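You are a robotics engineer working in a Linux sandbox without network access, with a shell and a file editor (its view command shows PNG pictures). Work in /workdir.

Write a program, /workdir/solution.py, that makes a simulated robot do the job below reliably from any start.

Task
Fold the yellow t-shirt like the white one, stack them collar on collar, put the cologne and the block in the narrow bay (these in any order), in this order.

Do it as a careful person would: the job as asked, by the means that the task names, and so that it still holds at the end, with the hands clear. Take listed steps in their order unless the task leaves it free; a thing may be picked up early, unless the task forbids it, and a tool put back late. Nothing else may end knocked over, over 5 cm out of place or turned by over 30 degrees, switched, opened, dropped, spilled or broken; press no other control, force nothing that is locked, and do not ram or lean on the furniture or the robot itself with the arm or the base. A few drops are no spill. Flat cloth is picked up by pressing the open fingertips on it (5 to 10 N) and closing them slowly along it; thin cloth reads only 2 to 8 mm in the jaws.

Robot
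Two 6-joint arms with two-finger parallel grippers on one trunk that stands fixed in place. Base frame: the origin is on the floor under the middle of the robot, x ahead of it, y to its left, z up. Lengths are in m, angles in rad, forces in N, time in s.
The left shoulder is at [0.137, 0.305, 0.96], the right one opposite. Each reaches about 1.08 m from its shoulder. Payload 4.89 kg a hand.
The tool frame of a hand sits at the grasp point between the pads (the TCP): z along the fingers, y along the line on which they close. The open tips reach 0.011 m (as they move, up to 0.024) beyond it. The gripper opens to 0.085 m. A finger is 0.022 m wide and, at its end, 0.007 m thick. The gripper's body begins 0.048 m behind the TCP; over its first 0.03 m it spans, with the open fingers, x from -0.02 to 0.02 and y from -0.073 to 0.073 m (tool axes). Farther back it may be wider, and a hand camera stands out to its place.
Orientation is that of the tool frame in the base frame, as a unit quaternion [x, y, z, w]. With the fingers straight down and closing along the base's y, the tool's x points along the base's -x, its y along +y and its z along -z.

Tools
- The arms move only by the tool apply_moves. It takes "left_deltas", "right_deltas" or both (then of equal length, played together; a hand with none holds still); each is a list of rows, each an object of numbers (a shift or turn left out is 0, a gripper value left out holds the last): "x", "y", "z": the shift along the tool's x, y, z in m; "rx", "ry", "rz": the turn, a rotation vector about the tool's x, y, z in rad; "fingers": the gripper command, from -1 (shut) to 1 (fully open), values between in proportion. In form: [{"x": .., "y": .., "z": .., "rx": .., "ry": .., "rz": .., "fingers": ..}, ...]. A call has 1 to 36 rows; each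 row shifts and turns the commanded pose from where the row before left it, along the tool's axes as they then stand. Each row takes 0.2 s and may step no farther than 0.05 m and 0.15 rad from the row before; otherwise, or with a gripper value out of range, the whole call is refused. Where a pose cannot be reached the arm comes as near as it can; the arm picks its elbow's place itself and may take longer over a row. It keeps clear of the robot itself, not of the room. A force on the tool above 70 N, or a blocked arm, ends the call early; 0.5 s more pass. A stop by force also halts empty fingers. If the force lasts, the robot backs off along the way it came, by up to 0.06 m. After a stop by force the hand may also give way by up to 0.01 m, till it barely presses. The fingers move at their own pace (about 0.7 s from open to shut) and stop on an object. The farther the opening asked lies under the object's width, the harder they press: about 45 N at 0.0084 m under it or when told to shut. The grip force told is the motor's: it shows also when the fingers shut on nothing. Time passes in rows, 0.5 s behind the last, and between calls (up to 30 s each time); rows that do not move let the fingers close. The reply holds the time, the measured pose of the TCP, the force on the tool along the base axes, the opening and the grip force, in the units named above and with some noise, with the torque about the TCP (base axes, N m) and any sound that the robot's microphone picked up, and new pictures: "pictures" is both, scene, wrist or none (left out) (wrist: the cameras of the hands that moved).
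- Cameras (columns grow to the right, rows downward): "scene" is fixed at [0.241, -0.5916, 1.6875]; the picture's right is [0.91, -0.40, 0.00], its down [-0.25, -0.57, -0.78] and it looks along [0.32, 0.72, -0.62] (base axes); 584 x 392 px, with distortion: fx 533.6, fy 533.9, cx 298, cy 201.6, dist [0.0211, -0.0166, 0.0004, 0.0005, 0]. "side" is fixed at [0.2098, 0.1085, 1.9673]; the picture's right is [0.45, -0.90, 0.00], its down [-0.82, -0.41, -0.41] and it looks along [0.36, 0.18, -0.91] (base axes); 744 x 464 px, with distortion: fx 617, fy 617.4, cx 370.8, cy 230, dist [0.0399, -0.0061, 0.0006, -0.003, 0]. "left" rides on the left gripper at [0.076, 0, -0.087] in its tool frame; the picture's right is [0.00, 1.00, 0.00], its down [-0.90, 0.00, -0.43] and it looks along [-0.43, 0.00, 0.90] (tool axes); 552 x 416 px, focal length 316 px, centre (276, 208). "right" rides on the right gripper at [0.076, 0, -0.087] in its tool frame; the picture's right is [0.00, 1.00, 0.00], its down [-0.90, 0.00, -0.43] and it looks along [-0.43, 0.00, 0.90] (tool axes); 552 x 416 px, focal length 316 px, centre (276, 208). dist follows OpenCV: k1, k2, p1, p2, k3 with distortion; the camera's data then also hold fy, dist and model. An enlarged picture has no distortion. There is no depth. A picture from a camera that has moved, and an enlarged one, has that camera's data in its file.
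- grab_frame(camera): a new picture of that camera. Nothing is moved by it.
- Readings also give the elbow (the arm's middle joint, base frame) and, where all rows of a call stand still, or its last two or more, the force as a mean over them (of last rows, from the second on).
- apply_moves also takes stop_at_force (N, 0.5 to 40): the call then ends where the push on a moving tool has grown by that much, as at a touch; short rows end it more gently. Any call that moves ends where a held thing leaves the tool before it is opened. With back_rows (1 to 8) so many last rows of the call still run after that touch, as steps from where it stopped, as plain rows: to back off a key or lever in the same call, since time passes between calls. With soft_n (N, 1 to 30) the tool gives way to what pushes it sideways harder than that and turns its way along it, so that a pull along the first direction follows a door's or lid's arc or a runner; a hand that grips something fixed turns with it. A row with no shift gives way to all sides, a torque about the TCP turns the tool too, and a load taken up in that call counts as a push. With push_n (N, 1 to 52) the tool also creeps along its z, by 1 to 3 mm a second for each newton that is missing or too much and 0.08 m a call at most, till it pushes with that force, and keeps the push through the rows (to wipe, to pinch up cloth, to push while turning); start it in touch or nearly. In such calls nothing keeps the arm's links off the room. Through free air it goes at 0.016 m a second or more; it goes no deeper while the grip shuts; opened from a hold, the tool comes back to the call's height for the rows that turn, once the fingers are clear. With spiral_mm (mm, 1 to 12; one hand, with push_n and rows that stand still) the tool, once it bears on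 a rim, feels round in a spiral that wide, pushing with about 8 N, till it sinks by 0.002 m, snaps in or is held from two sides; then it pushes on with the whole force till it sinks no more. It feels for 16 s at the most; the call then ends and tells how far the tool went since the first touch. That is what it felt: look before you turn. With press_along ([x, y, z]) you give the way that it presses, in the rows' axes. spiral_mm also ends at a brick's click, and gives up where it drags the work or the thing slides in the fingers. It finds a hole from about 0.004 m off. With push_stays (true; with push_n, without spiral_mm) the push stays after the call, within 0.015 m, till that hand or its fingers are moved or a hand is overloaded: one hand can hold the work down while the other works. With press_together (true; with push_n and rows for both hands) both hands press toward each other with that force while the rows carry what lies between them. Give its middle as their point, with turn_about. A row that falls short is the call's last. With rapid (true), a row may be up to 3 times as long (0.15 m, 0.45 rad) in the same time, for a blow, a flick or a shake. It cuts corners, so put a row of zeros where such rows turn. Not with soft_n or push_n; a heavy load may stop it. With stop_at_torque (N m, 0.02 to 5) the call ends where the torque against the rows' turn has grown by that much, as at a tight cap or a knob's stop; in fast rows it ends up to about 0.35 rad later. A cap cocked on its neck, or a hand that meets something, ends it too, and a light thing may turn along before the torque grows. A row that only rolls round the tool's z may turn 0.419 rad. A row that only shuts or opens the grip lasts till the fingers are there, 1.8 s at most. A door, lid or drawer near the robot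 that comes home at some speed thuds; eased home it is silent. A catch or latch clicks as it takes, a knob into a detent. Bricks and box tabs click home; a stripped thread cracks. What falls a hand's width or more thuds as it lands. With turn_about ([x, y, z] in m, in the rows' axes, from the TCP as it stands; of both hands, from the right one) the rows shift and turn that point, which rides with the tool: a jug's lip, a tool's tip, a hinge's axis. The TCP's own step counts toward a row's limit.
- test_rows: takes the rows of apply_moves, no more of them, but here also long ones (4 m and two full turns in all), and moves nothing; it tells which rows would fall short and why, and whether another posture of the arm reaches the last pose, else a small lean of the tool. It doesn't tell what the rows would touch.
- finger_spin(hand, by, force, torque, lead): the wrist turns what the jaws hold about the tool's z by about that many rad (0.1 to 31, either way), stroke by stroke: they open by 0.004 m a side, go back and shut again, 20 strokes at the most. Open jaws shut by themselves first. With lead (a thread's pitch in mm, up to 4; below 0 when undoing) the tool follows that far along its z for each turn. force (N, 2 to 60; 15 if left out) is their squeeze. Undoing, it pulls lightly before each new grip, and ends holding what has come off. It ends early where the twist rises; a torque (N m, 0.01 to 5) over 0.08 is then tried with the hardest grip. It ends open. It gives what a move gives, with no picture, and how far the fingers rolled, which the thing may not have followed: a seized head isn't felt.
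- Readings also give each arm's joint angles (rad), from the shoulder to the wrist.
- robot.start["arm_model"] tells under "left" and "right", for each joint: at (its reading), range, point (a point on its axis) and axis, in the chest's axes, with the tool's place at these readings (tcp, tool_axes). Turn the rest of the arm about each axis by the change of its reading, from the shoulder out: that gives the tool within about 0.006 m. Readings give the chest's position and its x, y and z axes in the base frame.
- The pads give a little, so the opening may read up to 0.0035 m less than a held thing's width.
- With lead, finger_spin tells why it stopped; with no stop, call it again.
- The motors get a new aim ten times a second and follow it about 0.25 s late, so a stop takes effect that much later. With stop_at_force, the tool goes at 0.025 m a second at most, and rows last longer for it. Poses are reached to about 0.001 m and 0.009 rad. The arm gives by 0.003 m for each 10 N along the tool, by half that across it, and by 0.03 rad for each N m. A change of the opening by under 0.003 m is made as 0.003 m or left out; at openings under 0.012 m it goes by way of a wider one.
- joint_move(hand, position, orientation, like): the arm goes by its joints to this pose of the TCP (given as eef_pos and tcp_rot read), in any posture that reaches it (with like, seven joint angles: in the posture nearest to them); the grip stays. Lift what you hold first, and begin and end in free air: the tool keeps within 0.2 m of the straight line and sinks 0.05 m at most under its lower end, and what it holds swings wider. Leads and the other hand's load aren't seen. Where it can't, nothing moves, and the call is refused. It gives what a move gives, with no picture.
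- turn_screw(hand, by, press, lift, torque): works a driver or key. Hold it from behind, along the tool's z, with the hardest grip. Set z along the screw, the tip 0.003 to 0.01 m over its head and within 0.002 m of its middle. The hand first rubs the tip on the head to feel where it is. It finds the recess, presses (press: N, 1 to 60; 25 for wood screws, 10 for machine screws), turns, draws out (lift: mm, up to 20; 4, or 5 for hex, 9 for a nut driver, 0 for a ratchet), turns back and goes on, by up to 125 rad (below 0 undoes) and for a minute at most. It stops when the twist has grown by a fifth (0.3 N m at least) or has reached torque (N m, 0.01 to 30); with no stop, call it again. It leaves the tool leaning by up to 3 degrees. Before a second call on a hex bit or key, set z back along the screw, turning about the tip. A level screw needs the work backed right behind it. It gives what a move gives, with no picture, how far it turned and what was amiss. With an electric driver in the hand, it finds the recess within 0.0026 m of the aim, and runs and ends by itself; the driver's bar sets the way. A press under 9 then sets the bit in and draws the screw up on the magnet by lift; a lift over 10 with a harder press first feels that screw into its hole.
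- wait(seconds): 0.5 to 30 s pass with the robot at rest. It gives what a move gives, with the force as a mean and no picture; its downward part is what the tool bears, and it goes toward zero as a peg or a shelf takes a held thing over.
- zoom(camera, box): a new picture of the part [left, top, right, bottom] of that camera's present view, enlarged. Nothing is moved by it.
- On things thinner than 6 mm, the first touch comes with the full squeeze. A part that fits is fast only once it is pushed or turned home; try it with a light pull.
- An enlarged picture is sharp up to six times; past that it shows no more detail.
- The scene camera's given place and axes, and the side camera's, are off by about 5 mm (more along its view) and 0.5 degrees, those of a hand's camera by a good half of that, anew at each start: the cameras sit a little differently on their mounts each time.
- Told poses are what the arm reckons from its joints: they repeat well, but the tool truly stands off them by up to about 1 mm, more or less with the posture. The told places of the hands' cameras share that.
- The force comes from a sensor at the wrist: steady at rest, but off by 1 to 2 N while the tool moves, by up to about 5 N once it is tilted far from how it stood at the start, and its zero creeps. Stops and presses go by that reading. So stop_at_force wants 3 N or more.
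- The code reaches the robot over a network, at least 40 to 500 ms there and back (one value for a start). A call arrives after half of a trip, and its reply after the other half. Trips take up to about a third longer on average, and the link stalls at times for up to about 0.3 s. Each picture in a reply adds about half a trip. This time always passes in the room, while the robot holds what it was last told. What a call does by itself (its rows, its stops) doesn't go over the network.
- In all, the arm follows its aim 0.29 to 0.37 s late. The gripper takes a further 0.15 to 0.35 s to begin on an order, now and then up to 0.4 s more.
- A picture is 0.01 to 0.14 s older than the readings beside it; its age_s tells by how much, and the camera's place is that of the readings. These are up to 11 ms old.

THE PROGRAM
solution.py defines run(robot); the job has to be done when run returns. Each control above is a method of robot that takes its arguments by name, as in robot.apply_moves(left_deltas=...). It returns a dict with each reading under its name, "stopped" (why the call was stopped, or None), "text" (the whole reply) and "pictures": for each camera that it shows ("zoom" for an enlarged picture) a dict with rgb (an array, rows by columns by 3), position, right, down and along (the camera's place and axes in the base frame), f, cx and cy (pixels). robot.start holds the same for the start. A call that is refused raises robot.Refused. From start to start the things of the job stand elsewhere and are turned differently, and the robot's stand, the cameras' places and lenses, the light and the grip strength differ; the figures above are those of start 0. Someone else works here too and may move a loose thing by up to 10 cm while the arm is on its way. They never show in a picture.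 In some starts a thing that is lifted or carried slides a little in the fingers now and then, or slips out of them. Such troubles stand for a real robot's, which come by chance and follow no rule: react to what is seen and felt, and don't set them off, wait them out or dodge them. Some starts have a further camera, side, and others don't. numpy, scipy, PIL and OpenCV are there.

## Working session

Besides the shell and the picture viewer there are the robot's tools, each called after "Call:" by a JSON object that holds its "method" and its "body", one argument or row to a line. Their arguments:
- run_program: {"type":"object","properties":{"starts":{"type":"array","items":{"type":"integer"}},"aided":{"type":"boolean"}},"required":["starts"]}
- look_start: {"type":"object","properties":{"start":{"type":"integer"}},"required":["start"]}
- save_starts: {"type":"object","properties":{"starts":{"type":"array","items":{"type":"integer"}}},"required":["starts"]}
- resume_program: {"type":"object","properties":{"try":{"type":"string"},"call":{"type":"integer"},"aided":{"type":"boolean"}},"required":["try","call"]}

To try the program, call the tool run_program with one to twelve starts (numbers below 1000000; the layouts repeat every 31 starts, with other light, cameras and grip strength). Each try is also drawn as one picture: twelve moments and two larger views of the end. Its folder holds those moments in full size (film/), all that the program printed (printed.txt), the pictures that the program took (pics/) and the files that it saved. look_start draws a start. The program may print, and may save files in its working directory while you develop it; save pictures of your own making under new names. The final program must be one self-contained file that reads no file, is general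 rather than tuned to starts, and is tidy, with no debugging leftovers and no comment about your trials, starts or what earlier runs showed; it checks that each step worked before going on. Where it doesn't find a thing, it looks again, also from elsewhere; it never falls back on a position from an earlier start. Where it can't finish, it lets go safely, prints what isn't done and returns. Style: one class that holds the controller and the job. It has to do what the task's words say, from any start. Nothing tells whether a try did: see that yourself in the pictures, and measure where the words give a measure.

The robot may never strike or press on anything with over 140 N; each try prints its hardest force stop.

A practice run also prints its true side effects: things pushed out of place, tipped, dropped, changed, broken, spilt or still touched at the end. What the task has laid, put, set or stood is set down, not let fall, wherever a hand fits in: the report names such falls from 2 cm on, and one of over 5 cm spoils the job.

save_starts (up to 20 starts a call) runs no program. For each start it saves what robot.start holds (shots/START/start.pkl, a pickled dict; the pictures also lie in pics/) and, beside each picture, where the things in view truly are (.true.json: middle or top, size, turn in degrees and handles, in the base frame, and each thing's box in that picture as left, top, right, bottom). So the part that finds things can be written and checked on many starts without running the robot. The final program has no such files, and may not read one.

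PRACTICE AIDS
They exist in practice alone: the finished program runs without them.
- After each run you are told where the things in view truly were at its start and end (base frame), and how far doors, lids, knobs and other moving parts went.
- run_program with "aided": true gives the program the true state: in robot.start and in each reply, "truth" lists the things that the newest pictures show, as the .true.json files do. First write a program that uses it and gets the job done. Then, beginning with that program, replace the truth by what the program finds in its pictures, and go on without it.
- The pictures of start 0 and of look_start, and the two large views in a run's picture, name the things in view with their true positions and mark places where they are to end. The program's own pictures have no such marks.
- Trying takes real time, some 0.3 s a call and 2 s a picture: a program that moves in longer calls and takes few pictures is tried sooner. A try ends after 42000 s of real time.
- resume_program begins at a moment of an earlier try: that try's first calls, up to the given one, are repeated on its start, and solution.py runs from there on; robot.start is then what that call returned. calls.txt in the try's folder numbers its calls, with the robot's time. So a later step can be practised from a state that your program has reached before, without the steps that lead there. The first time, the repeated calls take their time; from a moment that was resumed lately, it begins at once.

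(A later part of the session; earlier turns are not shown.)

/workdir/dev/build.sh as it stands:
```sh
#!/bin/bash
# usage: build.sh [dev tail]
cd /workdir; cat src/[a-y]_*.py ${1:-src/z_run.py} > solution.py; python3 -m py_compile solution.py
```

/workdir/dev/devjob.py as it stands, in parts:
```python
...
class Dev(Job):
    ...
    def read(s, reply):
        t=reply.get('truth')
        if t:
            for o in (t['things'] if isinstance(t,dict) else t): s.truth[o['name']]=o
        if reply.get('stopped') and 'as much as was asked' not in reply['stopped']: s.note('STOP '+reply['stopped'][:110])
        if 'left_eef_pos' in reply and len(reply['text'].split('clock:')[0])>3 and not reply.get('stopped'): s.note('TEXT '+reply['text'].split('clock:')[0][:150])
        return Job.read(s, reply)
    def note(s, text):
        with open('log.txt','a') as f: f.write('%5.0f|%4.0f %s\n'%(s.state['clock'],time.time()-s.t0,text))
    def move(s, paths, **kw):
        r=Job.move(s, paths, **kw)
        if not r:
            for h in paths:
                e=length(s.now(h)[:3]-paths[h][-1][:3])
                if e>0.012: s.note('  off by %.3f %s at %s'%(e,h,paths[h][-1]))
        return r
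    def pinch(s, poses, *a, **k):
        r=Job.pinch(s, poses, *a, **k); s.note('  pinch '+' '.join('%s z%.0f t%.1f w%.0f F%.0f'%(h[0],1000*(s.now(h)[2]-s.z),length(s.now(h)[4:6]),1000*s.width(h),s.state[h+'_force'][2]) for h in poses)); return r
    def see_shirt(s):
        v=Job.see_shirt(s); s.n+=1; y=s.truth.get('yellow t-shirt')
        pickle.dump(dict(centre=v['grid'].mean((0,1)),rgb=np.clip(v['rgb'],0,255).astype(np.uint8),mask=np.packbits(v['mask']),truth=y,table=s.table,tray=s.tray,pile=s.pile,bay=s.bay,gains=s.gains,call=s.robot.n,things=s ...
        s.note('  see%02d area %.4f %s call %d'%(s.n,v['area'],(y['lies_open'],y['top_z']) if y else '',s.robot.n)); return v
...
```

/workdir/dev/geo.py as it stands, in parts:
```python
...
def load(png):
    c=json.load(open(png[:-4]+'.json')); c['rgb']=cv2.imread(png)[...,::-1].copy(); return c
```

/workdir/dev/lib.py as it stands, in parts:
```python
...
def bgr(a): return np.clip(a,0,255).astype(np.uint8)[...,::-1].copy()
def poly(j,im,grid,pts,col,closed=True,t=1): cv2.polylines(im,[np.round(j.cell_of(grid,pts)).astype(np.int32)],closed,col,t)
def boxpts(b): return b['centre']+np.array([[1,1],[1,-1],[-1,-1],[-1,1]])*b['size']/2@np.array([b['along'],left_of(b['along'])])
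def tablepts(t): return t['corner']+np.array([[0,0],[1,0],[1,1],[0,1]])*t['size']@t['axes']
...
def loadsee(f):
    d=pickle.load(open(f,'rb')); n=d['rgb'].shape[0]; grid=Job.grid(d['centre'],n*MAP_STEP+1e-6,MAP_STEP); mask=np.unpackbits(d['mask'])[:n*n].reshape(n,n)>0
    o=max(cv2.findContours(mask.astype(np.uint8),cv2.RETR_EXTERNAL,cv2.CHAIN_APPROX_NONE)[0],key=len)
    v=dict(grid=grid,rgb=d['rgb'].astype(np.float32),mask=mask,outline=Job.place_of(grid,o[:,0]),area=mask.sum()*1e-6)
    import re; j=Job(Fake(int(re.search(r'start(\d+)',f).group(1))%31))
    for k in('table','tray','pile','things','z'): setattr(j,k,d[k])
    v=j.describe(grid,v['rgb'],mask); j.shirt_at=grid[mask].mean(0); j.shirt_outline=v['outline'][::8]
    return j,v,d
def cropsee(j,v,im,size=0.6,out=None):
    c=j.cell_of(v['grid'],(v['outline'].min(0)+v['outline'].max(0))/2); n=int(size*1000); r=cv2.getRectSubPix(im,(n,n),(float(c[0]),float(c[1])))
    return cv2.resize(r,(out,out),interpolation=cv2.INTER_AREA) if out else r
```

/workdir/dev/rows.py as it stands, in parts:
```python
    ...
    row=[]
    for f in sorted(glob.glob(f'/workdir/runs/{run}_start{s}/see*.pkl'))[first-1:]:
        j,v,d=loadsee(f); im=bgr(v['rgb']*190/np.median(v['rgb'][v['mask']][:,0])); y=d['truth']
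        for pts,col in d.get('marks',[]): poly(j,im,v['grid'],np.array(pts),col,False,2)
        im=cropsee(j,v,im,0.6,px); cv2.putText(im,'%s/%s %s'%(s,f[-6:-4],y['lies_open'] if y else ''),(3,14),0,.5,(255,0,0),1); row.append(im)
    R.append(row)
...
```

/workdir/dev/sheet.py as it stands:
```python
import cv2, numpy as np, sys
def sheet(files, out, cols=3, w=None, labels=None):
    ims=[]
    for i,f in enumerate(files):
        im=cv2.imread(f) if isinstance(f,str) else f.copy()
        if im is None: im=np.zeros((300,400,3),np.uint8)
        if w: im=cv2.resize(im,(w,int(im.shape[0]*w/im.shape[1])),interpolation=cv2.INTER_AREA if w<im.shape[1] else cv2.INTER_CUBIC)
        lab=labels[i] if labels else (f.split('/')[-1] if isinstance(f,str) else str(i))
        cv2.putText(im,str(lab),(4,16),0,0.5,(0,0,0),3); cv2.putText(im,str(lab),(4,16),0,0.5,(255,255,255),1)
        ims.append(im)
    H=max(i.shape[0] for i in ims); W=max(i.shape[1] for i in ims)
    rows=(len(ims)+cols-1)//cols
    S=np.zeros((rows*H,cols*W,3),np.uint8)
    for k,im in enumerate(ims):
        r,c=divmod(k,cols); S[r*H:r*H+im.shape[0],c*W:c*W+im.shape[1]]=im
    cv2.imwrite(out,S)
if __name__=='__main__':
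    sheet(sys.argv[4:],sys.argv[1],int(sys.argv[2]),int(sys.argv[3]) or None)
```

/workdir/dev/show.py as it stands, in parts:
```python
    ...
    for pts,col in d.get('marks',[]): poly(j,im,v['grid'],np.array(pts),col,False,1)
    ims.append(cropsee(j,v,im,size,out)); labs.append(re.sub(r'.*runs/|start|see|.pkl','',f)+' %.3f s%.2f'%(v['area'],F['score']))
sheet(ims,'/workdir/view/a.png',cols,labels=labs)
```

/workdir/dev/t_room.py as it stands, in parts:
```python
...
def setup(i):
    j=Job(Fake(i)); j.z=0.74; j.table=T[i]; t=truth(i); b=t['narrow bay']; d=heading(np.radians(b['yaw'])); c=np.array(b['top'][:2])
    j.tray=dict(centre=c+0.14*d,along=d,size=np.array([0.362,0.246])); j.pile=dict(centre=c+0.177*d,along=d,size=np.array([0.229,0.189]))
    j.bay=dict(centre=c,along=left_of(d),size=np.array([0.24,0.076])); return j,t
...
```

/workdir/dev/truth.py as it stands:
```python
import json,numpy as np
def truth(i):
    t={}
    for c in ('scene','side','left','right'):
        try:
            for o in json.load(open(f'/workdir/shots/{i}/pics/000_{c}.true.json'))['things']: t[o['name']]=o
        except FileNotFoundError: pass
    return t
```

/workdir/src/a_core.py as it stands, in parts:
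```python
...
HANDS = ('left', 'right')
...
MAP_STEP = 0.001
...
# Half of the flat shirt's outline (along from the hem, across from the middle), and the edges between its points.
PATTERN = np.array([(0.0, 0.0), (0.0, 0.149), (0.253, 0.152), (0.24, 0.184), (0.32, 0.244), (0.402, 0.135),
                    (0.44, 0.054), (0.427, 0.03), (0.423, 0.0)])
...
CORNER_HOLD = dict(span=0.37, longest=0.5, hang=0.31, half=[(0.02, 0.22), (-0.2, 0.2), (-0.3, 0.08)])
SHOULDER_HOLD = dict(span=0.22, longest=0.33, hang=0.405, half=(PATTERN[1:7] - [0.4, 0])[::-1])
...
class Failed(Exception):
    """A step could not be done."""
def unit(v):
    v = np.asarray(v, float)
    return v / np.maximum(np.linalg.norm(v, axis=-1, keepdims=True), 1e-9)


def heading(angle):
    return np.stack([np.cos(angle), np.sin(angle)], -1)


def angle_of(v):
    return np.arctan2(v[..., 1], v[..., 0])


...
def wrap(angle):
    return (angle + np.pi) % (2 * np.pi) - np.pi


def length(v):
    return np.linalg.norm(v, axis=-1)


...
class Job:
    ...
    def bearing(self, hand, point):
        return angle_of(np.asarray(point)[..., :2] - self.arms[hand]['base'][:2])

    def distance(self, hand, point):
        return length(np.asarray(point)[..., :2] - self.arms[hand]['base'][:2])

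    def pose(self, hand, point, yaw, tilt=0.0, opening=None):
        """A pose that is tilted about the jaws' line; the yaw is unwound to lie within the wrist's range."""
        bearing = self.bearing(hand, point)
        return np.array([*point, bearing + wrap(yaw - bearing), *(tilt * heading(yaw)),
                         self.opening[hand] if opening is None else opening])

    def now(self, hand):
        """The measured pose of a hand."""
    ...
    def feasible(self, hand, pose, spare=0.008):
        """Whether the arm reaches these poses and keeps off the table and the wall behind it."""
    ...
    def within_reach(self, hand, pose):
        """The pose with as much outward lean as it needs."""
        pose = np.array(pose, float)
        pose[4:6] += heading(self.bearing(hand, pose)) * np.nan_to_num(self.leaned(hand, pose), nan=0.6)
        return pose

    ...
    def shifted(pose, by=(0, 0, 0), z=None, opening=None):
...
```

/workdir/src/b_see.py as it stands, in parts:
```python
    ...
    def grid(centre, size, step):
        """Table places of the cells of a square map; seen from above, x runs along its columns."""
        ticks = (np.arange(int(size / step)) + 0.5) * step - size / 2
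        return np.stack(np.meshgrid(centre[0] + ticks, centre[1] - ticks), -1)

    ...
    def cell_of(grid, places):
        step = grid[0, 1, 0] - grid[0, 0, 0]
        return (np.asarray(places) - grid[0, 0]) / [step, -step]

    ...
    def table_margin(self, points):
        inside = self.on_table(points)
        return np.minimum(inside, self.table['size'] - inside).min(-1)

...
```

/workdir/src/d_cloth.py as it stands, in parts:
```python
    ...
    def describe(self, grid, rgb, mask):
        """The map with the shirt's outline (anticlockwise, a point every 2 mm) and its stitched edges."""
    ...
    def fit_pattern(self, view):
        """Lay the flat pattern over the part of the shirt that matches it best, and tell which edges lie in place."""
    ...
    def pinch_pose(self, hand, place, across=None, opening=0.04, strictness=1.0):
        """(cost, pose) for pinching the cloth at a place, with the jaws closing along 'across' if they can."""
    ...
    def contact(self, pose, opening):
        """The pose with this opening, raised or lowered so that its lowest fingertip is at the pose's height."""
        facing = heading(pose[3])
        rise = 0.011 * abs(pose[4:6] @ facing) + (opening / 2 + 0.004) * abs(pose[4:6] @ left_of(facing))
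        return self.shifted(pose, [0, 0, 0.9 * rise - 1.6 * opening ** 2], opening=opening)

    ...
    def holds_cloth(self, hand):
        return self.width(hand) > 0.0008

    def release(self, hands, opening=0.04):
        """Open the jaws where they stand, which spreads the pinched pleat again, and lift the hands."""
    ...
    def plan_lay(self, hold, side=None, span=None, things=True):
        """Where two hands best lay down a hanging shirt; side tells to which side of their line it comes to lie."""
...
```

View /workdir/view/a.png

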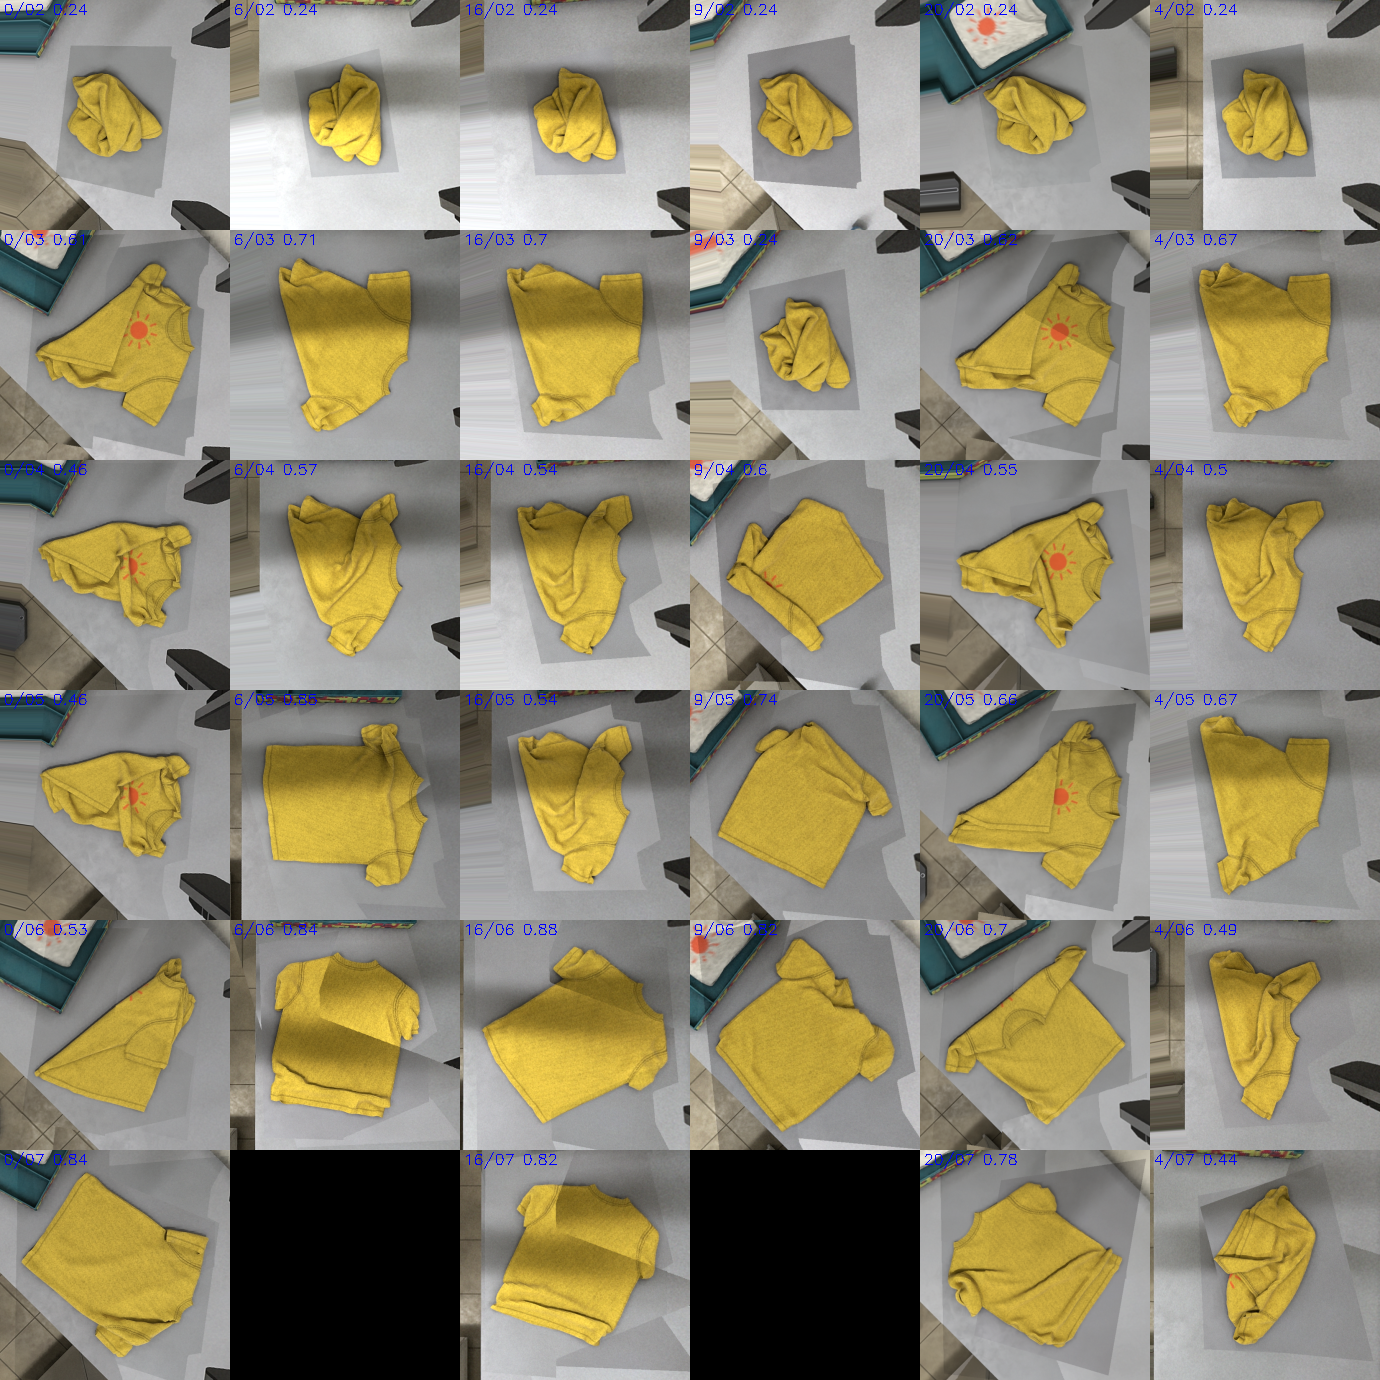

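```bash
cd /workdir/dev; cat > t_geo.py <<'EOF'
from t_room import *
ims=[];labs=[]
for i in map(int,sys.argv[1:]):
    j,t=setup(i)
    g=j.grid([0.75,0.1],1.6,0.0035); im=np.full(g.shape[:2]+(3,),30,np.uint8)
    both=(j.distance('left',g)<1.05)&(j.distance('right',g)<1.05)&(j.table_margin(g)>0); im[both]=(70,70,70)
    poly(j,im,g,tablepts(j.table),(200,200,200)); poly(j,im,g,boxpts(j.tray),(200,200,0)); poly(j,im,g,boxpts(j.pile),(255,255,255))
    for h in HANDS:
        for r in (0.9,1.05): poly(j,im,g,j.arms[h]['base'][:2]+r*heading(np.linspace(-1.6,1.6,60)),(0,120,0) if h=='left' else (0,0,150),False)
        cv2.circle(im,tuple(int(x) for x in j.cell_of(g,j.arms[h]['base'][:2])),5,(255,255,255),-1)
    out=[]
    for H,sd,col in((SHOULDER_HOLD,1,(0,255,255)),(SHOULDER_HOLD,-1,(255,0,255)),(CORNER_HOLD,None,(255,128,0))):
        if H is SHOULDER_HOLD: H=dict(H,span=0.27)
        p=j.plan_lay(H,sd); n=len(H['half'])*6; poly(j,im,g,p['cover'][:n],col); out.append('%.0f'%(1000*p['slack']))
    cv2.circle(im,tuple(int(x) for x in j.cell_of(g,t['yellow t-shirt']['centre'][:2])),4,(0,255,255),-1)
    ims.append(im[:,40:400]); labs.append('%d '%i+' '.join(out))
sheet(ims,'/workdir/view/a.png',4,labels=labs)
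EOF
python3 t_geo.py 0 1 20 2 11 4 6 19
```

```text
(no output)
```

View /workdir/view/a.png

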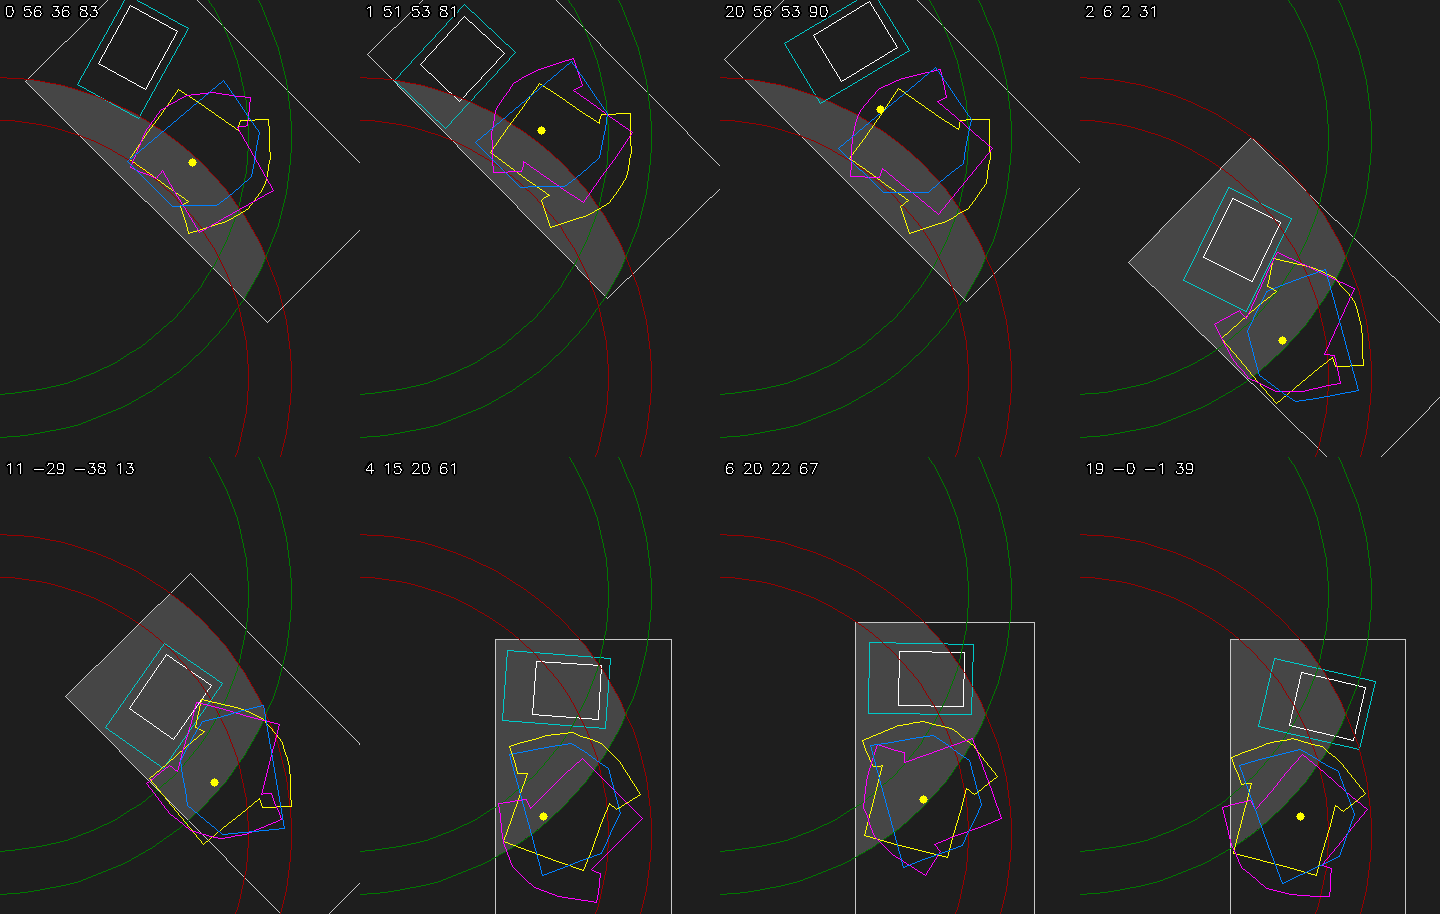

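```bash
cd /workdir/dev; cat > t_pat.py <<'EOF'
from lib import *
ims=[]
for f in sys.argv[1:]:
    j,v,d=loadsee(f'/workdir/runs/{f}.pkl'); F=j.fit_pattern(v)
    a,b=np.meshgrid(np.arange(0.47,-0.03,-0.00105),np.arange(0.27,-0.27,-0.00105),indexing='ij')
    P=F['origin']+np.stack([a,b],-1)@F['axes']; c=j.cell_of(v['grid'],P).astype(np.float32)
    im=bgr(cv2.remap(v['rgb'],c,None,cv2.INTER_LINEAR)*190/np.median(v['rgb'][v['mask']][:,0]))
    px=lambda p: np.round(np.stack([(0.27-p[...,1]),(0.47-p[...,0])],-1)/0.00105).astype(np.int32)
    cv2.polylines(im,[px(np.concatenate([PATTERN,PATTERN[::-1]*[1,-1]]))],True,(255,0,0),1)
    y=d['truth']
    if y:
        o=(np.array(y['own_corners']+[y['neck']])[:,:2]-F['origin'])@F['axes'].T; print(f,'%.2f'%F['score'],o.ravel())
        for q in px(o): cv2.circle(im,tuple(map(int,q)),3,(0,0,255),-1)
    ims.append(im)
sheet(ims,'/workdir/view/a.png',3)
EOF
python3 t_pat.py 012_start6/see03 012_start20/see03 012_start6/see05 012_start16/see06 012_start0/see07 012_start9/see06
```

```text
012_start6/see03 0.44 [ 0.183  0.071  0.086  0.126  0.335  0.242  0.322 -0.211  0.42  -0.001]
012_start20/see03 0.27 [ 0.207 -0.092  0.036 -0.103  0.329 -0.241  0.338  0.143  0.432  0.003]
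012_start6/see05 0.49 [ 0.011 -0.139  0.001  0.155  0.328  0.194  0.305 -0.203  0.388  0.006]
012_start16/see06 0.51 [ 0.029 -0.146  0.003  0.144  0.326  0.206  0.32  -0.128  0.417  0.006]
012_start0/see07 0.52 [ 0.01  -0.117  0.007  0.151  0.366  0.157  0.366 -0.182  0.421 -0.011]
012_start9/see06 0.41 [-0.002 -0.153  0.013  0.122  0.345  0.214  0.313 -0.168  0.347  0.013]
```

View /workdir/view/a.png

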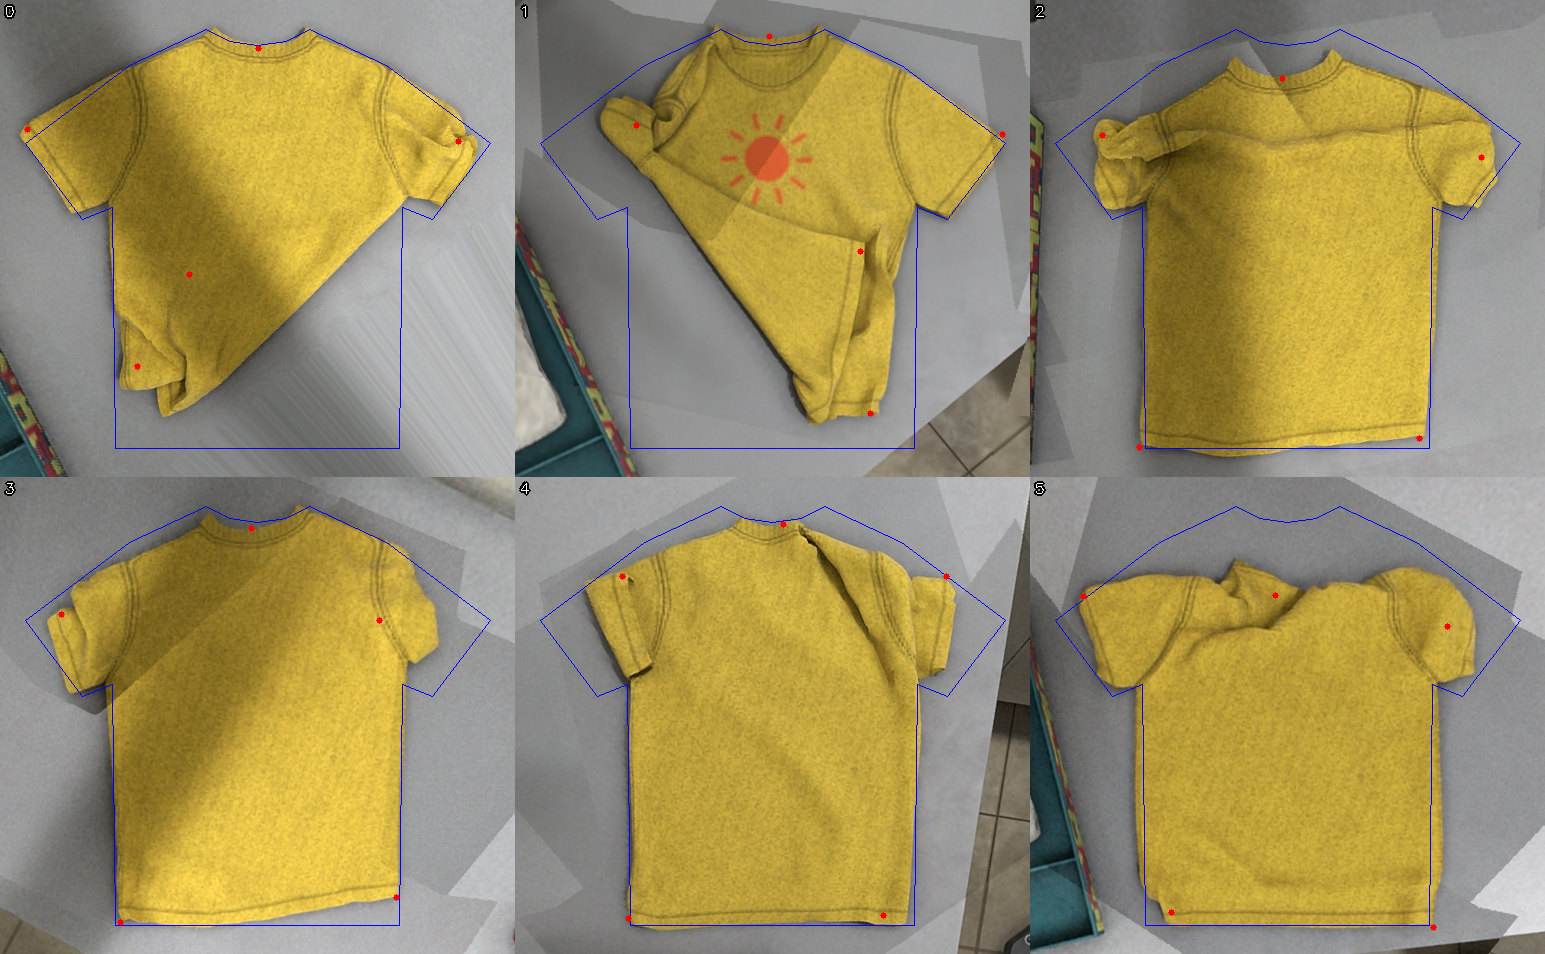

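```bash
cd /workdir/dev; cat e4.py e5.py e6.py; sed -n 1,57p base.py | cut -c1-200 | head -30; cat ../runs/012_start16/log.txt; tail -25 ../runs/012_start6/calls.txt | cut -c1-160; python3 -c "
from t_room import *
for i in range(31):
    j,t=setup(i); p=j.pile
    print(i,' '.join('%s %.2f %.2f %.2f'%(h[0],*[j.distance(h,p['centre']+k*0.11*p['along']) for k in(-1,0,1)]) for h in HANDS),'%4.0f'%np.degrees(wrap(angle_of(p['along'])-j.bearing('left',p['centre']))),end='\n' if i%3==2 else ' | ')
for z in (0.002,0.03,0.1,0.25):
  for t in (0,0.3,0.5,0.75,1.0):
    r=np.arange(0.7,1.15,0.005); P=np.array([j.pose('right',[0.137+x,-0.305,0.74+z],0,t) for x in r]); j.table=None; ok=j.feasible('right',P,0.005); print(z,t,'%.3f'%(r[ok].max() if ok.any() else 0),end=' | ')
  print()
print(j.arms['left']['limits'])
"
```

```text
def run(robot):
    j=Dev(robot); j.survey(); j.report(); j.see_shirt(); j.clear_work_area(); j.see_shirt(); j.report()
def run(robot):
    j=Dev(robot); j.survey(); j.see_shirt(); j.clear_work_area()
    for k in range(4):
        if j.shake_out(j.see_shirt()): break
    j.see_shirt(); j.report()
def run(robot):
    j=Dev(robot); j.z=0.74; rng=np.random.default_rng(int(1000*abs(j.state['left_eef_pos'][0]))); out=[]; shown=0
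    while len(out)<36:
        m=np.array([rng.uniform(.55,.8),rng.uniform(-.55,.55)]); a=np.pi/2+rng.uniform(-1.5,1.5); d=rng.uniform(.15,.45); z=rng.choice([.88,.95,1.0,1.1]); G={}
        for h,sg in zip(HANDS,(1,-1)):
            p=j.pose(h,[*(m+sg*d/2*heading(a)),z],0,opening=0.0); p[3]=j.bearing(h,p)+rng.uniform(-.5,.5); p[4:6]=rng.uniform(-.25,.25,2); G[h]=j.within_reach(h,p)
        if not all(j.feasible(h,G[h]) and G[h][0]<.9 for h in HANDS): continue
        A,B=(j.body(h,G[h]) for h in HANDS); D=length(A[:,None]-B[None]); i,k=np.unravel_index(D.argmin(),D.shape)
        if not 0.08<D.min()<0.19 or min(i,k)>24: continue
        Job.move(j,{h:[j.home(h)] for h in HANDS})
        Job.move(j,{h:[G[h]] for h in HANDS}); N={h:j.now(h) for h in HANDS}
        out.append((G,N,j.state['text'],j.state['stopped']))
        if max(length(N[h][:3]-G[h][:3]) for h in HANDS)>0.02:
            Job.move(j,{h:[j.now(h)*.7+.3*j.home(h)] for h in HANDS})
    pickle.dump(out,open('gap.pkl','wb'))
import time, json, os
import numpy as np, cv2
from scipy.spatial.transform import Rotation as Rot, Slerp
np.set_printoptions(precision=3,suppress=True,linewidth=200)
HANDS=('left','right')
def down(yaw=0.0,tilt=0.0,az=0.0):
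    """yaw: turn about base z; tilt: fingers lean towards azimuth az"""
    R=Rot.from_euler('z',yaw)*Rot.from_quat([0,1,0,0])
    return Rot.from_rotvec(np.array([np.sin(az),-np.cos(az),0])*tilt)*R
class B:
    def __init__(s,robot):
        s.r=robot; s.s=robot.start; s.t0=time.time(); s.truth=robot.start.get('truth')
    def pos(s,h): return np.array(s.s[h+'_eef_pos'])
    def rot(s,h): return Rot.from_quat(s.s[h+'_tcp_rot'])
    def upd(s,r):
        if 'left_eef_pos' in r: s.s=r
        if r.get('truth'): s.truth=r['truth']
        return r
    def thing(s,n):
        t=s.truth['things'] if isinstance(s.truth,dict) else s.truth
        for o in t:
            if o['name']==n: return o
    def log(s,m=''):
        r=s.s
        print('[%.1f|%.0fs] %s'%(r['clock'],time.time()-s.t0,m),'stop:',r['stopped'],*['\n     %s p%s F%s w%.4f'%(h[0],s.pos(h),np.array(r[h+'_force']),r[h+'_grip_width']) for h in HANDS],flush=True)
    def move(s,left=None,right=None,step=0.04,rstep=0.12,n=None,**kw):
        """left/right: list of (pos,rot,fingers) waypoints, equal count"""
        w={h:v for h,v in(('left',left),('right',right)) if v}
        cur={h:(s.pos(h),s.rot(h)) for h in w}; rows={h:[] for h in w}
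        for k in range(len(next(iter(w.values())))):
   18|  13 the table is 0.740 m high
   25|  21   see01 area 0.0351 (0.24, 0.813) call 12
   25|  23 parking the block
   48|  40 parking the cologne
   74|  62   see02 area 0.0350 (0.24, 0.813) call 35
   74|  62 hanging the shirt by two corners
   92| 286   pinch l z6 t0.3 w4 F1 r z4 t0.0 w4 F5
  100| 411 the shirt hangs 0.38 m wide
  113| 527   see03 area 0.1040 (0.7, 0.774) call 46
  113| 527 score 0.41 up 0
  113| 527 pulling the shirt within reach of the left hand
  127| 643   pinch r z3 t0.1 w4 F3
  135| 705   see04 area 0.0793 (0.54, 0.774) call 54
  135| 705 score 0.24 up 0
  161| 980   pinch l z8 t0.2 w0 F0 r z2 t0.0 w3 F3
  170|1014   see05 area 0.0799 (0.54, 0.774) call 62
  170|1014 score 0.24 up 0
  188|1160   pinch l z6 t0.3 w2 F1 r z2 t0.0 w4 F3
  195|1230 the shirt hangs 0.32 m wide
  212|1345   see06 area 0.1313 (0.88, 0.773) call 76
  212|1345 score 0.52 up 0
  230|1453   pinch l z7 t0.5 w2 F1 r z2 t0.0 w4 F3
  236|1500 the shirt hangs 0.27 m wide
  252|1559   see07 area 0.1232 (0.82, 0.772) call 90
60 157.9 s apply_moves
61 160.9 s apply_moves
62 163.6 s apply_moves
63 170.3 s apply_moves
64 172.8 s apply_moves
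65 177.3 s apply_moves
66 177.5 s grab_frame
67 178.0 s zoom
68 180.0 s apply_moves
69 180.2 s grab_frame
70 180.7 s zoom
71 185.9 s apply_moves
72 187.4 s apply_moves
73 188.8 s apply_moves
74 192.5 s apply_moves
75 196.4 s apply_moves
76 198.3 s apply_moves
77 203.4 s apply_moves
78 205.5 s apply_moves
79 210.6 s apply_moves
80 210.8 s grab_frame
81 211.3 s zoom
82 213.7 s apply_moves
83 213.9 s grab_frame
84 214.4 s zoom
0 l 0.51 0.60 0.70 r 1.15 1.26 1.37   30 | 1 l 0.37 0.47 0.58 r 1.08 1.18 1.28   12 | 2 l 0.72 0.70 0.70 r 0.67 0.77 0.87   95
3 l 0.40 0.51 0.62 r 1.13 1.22 1.32    0 | 4 l 0.72 0.83 0.93 r 0.82 0.91 1.00   20 | 5 l 0.50 0.60 0.71 r 1.19 1.30 1.41   22
6 l 0.72 0.83 0.93 r 0.86 0.94 1.03   20 | 7 l 0.42 0.53 0.64 r 1.13 1.22 1.32    8 | 8 l 0.40 0.51 0.61 r 1.12 1.22 1.33   16
9 l 0.71 0.69 0.69 r 0.53 0.63 0.74   94 | 10 l 0.52 0.62 0.71 r 1.16 1.27 1.38   29 | 11 l 0.72 0.72 0.74 r 0.68 0.79 0.89   85
12 l 0.65 0.63 0.63 r 0.59 0.69 0.80   96 | 13 l 0.46 0.56 0.66 r 1.08 1.18 1.28   19 | 14 l 0.46 0.56 0.66 r 1.08 1.19 1.29   25
15 l 0.87 0.97 1.07 r 0.98 1.08 1.18   23 | 16 l 0.79 0.89 0.99 r 0.89 0.99 1.09   25 | 17 l 0.55 0.65 0.75 r 1.22 1.33 1.44   23
18 l 0.49 0.58 0.68 r 1.17 1.28 1.39   26 | 19 l 0.87 0.98 1.09 r 0.92 1.00 1.09   11 | 20 l 0.50 0.61 0.72 r 1.19 1.28 1.37   -3
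21 l 0.79 0.89 1.00 r 0.99 1.08 1.16   12 | 22 l 0.50 0.60 0.71 r 1.22 1.32 1.43   18 | 23 l 0.78 0.88 0.99 r 0.88 0.96 1.05   16
24 l 0.79 0.88 0.98 r 0.89 0.99 1.09   28 | 25 l 0.43 0.54 0.65 r 1.12 1.21 1.30    0 | 26 l 0.84 0.95 1.05 r 0.90 0.98 1.08   16
27 l 0.47 0.57 0.67 r 1.13 1.24 1.35   22 | 28 l 0.83 0.93 1.03 r 0.97 1.07 1.17   27 | 29 l 0.83 0.92 1.01 r 0.87 0.97 1.07   34
30 l 0.85 0.94 1.04 r 0.82 0.91 1.01   29 | 0.002 0 0.835 | 0.002 0.3 0.910 | 0.002 0.5 0.950 | 0.002 0.75 0.000 | 0.002 1.0 0.000 | 
0.03 0 0.830 | 0.03 0.3 0.910 | 0.03 0.5 0.950 | 0.03 0.75 0.985 | 0.03 1.0 0.000 | 
0.1 0 0.820 | 0.1 0.3 0.905 | 0.1 0.5 0.950 | 0.1 0.75 0.990 | 0.1 1.0 1.010 | 
0.25 0 0.780 | 0.25 0.3 0.870 | 0.25 0.5 0.920 | 0.25 0.75 0.975 | 0.25 1.0 1.010 | 
[[-2.967  2.967]
 [-1.658  1.955]
 [ 0.035  2.862]
 [-1.152  4.765]
 [-2.967  2.967]
 [-3.054  3.054]]
```

```bash
cd /workdir; python3 - <<'EOF'
import re
s=open('src/a_core.py').read()
s=s.replace("(0.24, 0.184), (0.32, 0.244), (0.402, 0.135)","(0.244, 0.187), (0.331, 0.243), (0.403, 0.135)")
open('src/a_core.py','w').write(s)
s=open('dev/devjob.py').read()
s+='''    def restore(s, f):
        d=pickle.load(open('/workdir/runs/'+f+'.pkl','rb'))
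        for k in('table','tray','pile','bay','things','z','gains'): setattr(s,k,d[k])
        n=d['rgb'].shape[0]; grid=s.grid(d['centre'],n*MAP_STEP+1e-6,MAP_STEP); mask=np.unpackbits(d['mask'])[:n*n].reshape(n,n)>0
        s.shirt_at=grid[mask].mean(0); s.robot.n=d['call']; s.n=int(f[-2:]); s.shirt_top=0.04
        v=s.describe(grid,d['rgb'].astype(np.float32),mask); s.shirt_outline=v['outline'][::4]
        return v
'''
open('dev/devjob.py','w').write(s)
EOF
cat > src/f_fold.py <<'EOF'

    # ---------------------------------------------------------------- folding

    def best_pinch(self, place, across, opening=0.036, strictness=0.5, also=()):
        """(hand, pose) of the easier pinch at a place, among the hands that reach the further places as well."""
        options = []
        for hand in HANDS:
            cost, pose = self.pinch_pose(hand, place, across, opening, strictness)
            cost += sum(10 * max(self.distance(hand, other) - 1.0, 0) for other in also) + self.distance(hand, place)
            options.append((cost, hand, pose))
        cost, hand, pose = min(options, key=lambda option: option[0])
        if not np.isfinite(cost):
            raise Failed('a part of the shirt is out of reach')
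        return hand, pose

    def arc(self, hand, goal, height, level, trail=0.5):
        """Poses that carry pinched cloth over to a goal and end with the fingers trailing."""
        start = self.now(hand)
        way = unit(goal - start[:2])
        ends = np.array([[*goal, self.z + level, start[3], *(-way * tilt), 0.0] for tilt in np.linspace(trail, 0, 6)])
        good = self.feasible(hand, ends)
        end = ends[good.argmax()] if good.any() else self.within_reach(hand, ends[-1])
        end = self.contact(end, 0.0)
        return [self.shifted(start + (1 - np.cos(angle)) / 2 * (end - start), [0, 0, height * np.sin(angle)], opening=0.0)
                for angle in np.linspace(0, np.pi, 7)[1:]]

    def turn_over(self, place, across, goal, level=0.012, height=None):
        """Pinch the cloth at a place and lay it over to a goal; true if it was held all the way."""
        hand, pose = self.best_pinch(place, across, also=[goal])
        held = self.pinch({hand: pose}, 0.016)
        if held:
            self.move({hand: self.arc(hand, goal, height or 0.32 * length(goal - place), level)}, speed=0.18)
            held = self.holds_cloth(hand)
        self.release([hand], 0.03)
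        return held
EOF
cat > dev/e8.py <<'EOF'
def run(robot):
    import os; S=int(os.getcwd().split('start')[-1])
    j=Dev(robot); v=j.restore({6:'012_start6/see05',16:'012_start16/see06'}[S]); F=j.fit_pattern(v); O,A=F['origin'],F['axes']
    for sd in(1,-1):
        q=(v['outline']-O)@A.T; band=(q[:,0]>.26)&(q[:,0]<.35); i=np.argmax(np.where(band,sd*q[:,1],-1))
        g=q[i]-[0,sd*.015]; t=np.array([g[0],2*sd*.09-g[1]]); j.note('sleeve %s -> %s'%(g,t))
        j.turn_over(O+g@A,A[0],O+t@A); v=j.see_shirt()
        q=(v['outline']-O)@A.T; band=(q[:,0]>.02)&(q[:,0]<.04); i=np.argmax(np.where(band,sd*q[:,1],-1))
        g=q[i]-[0,sd*.013]; t=np.array([g[0],2*sd*.09-g[1]]); j.note('hem %s -> %s'%(g,t))
        if abs(g[1])>.1: j.turn_over(O+g@A,A[0],O+t@A); v=j.see_shirt()
EOF
cat > dev/mk.sh <<'EOF'
#!/bin/bash
cd /workdir; cat dev/devjob.py dev/$1.py > dev/tail.py; dev/build.sh dev/tail.py
EOF
chmod +x dev/mk.sh; dev/mk.sh e8
```

```text
(no output)
```

Call:
{"method": "resume_program", "body": {
  "try": "012_start6",
  "call": 70,
  "aided": true
}}

```text
start 6: the program ran to its end; ended at 250 s after 27 calls; force stops 0; side effects: none; picture: runs/013_start6/film.png
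truly, at the start (base frame, m): yellow t-shirt middle [0.803, -0.299, 0.766], its own corners (two of the hem, then the upper outer ends) [[0.818, -0.31, 0.741], [0.8, -0.246, 0.741], [0.788, -0.206, 0.745], [0.848, -0.387, 0.741]], the middle of its top edge [0.831, -0.188, 0.741], 24% lying open; cologne middle [0.855, -0.52, 0.785], turned -45.0 degrees; narrow bay top [0.653, 0.126, 0.744], turned -1.0 degrees; block middle [0.898, -0.608, 0.76], turned -113.0 degrees; ball of jute twine middle [0.21, -0.88, 0.837], turned -162.0 degrees; teal gift tray middle [0.793, 0.124, 0.757], turned -91.0 degrees; folded white t-shirt middle [0.83, 0.124, 0.754], turned -91.0 degrees
truly, at the end (base frame, m): yellow t-shirt middle [0.856, -0.265, 0.752], its own corners (two of the hem, then the upper outer ends) [[0.642, -0.322, 0.755], [0.683, -0.125, 0.748], [0.973, -0.254, 0.749], [0.915, -0.25, 0.779]], the middle of its top edge [1.032, -0.255, 0.742], 43% lying open; cologne middle [0.854, -0.747, 0.785], turned -55.0 degrees; narrow bay top [0.653, 0.126, 0.744], turned -1.0 degrees; block middle [0.955, -0.688, 0.76], turned 160.0 degrees
```

```bash
cd /workdir/dev; cat > strip.py <<'EOF'
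from lib import *
import re
# usage: strip.py px cols size dir_or_files...
px,cols,size=int(sys.argv[1]),int(sys.argv[2]),float(sys.argv[3]); ims=[];labs=[]
for a in sys.argv[4:]:
    for f in sorted(glob.glob('/workdir/runs/'+a+('.pkl' if '/' in a else '/see*.pkl'))):
        j,v,d=loadsee(f); im=bgr(v['rgb']*190/np.median(v['rgb'][v['mask']][:,0])); y=d['truth']
        for pts,col in d.get('marks',[]): poly(j,im,v['grid'],np.array(pts),col,False,1)
        ims.append(cropsee(j,v,im,size,px)); labs.append(re.sub(r'.*runs/|start|see|.pkl','',f)+(' %.2f %.0f'%(y['lies_open'],1000*(y['top_z']-.74)) if y else ''))
sheet(ims,'/workdir/view/a.png',cols,labels=labs)
EOF
cat ../runs/013_start6/log.txt; python3 strip.py 370 4 0.52 013_start6
```

```text
  181|   0 TEXT 1.61 times; it has an f, cx and cy of its own
  181|   0 sleeve [0.327 0.189] -> [ 0.327 -0.009]
  190|  75   pinch r z6 t0.3 w4 F2
  201| 166   see06 area 0.0969 (0.65, 0.784) call 81
  201| 166 hem [0.039 0.101] -> [0.039 0.079]
  216| 322   pinch r z2 t0.0 w3 F2
  224| 377   see07 area 0.0957 (0.64, 0.784) call 89
  224| 377 sleeve [ 0.284 -0.203] -> [0.284 0.023]
  239| 496   pinch r z4 t0.0 w3 F2
  249| 590   see08 area 0.0631 (0.43, 0.804) call 97
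  249| 590 hem [ 0.022 -0.081] -> [ 0.022 -0.099]
```

View /workdir/view/a.png

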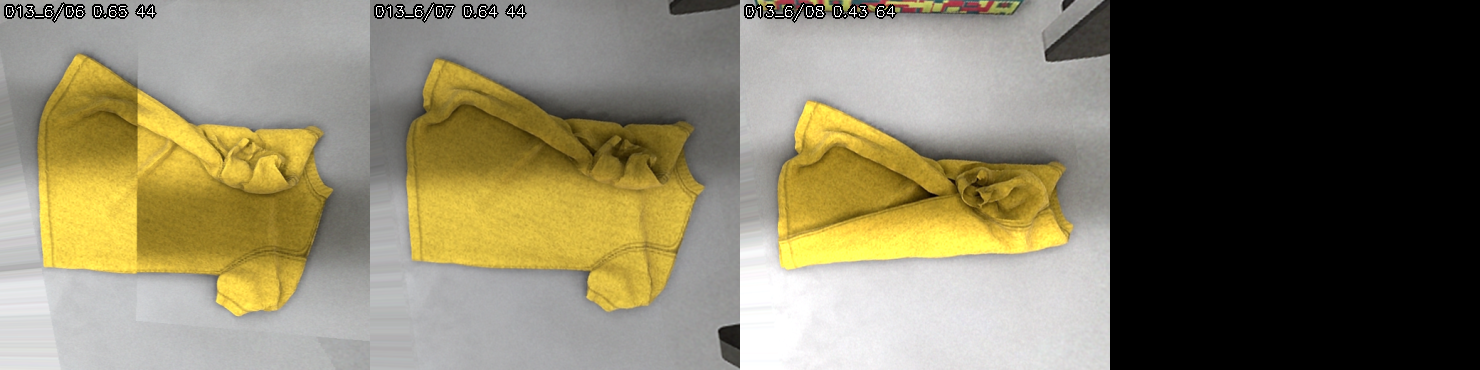

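```bash
cd /workdir/dev; python3 strip.py 700 2 0.46 013_start6/see06 013_start6/see08; ls ../runs/013_start6/film ../runs/013_start6/pics | head -60 | tr '\n' ' '
```

```text
../runs/013_start6/film: 00_0s.png 01_26s.png 02_42s.png 03_60s.png 04_72s.png 05_93s.png 06_109s.png 07_140s.png 08_158s.png 09_192s.png 10_218s.png 11_250s.png  ../runs/013_start6/pics: 093_zoom.json 093_zoom.png 101_right.json 101_right.png 102_zoom.json 102_zoom.png 104_right.json 104_right.png 105_zoom.json 105_zoom.png 114_right.json 114_right.png 115_zoom.json 115_zoom.png 124_right.json 124_right.png 125_zoom.json 125_zoom.png 
```

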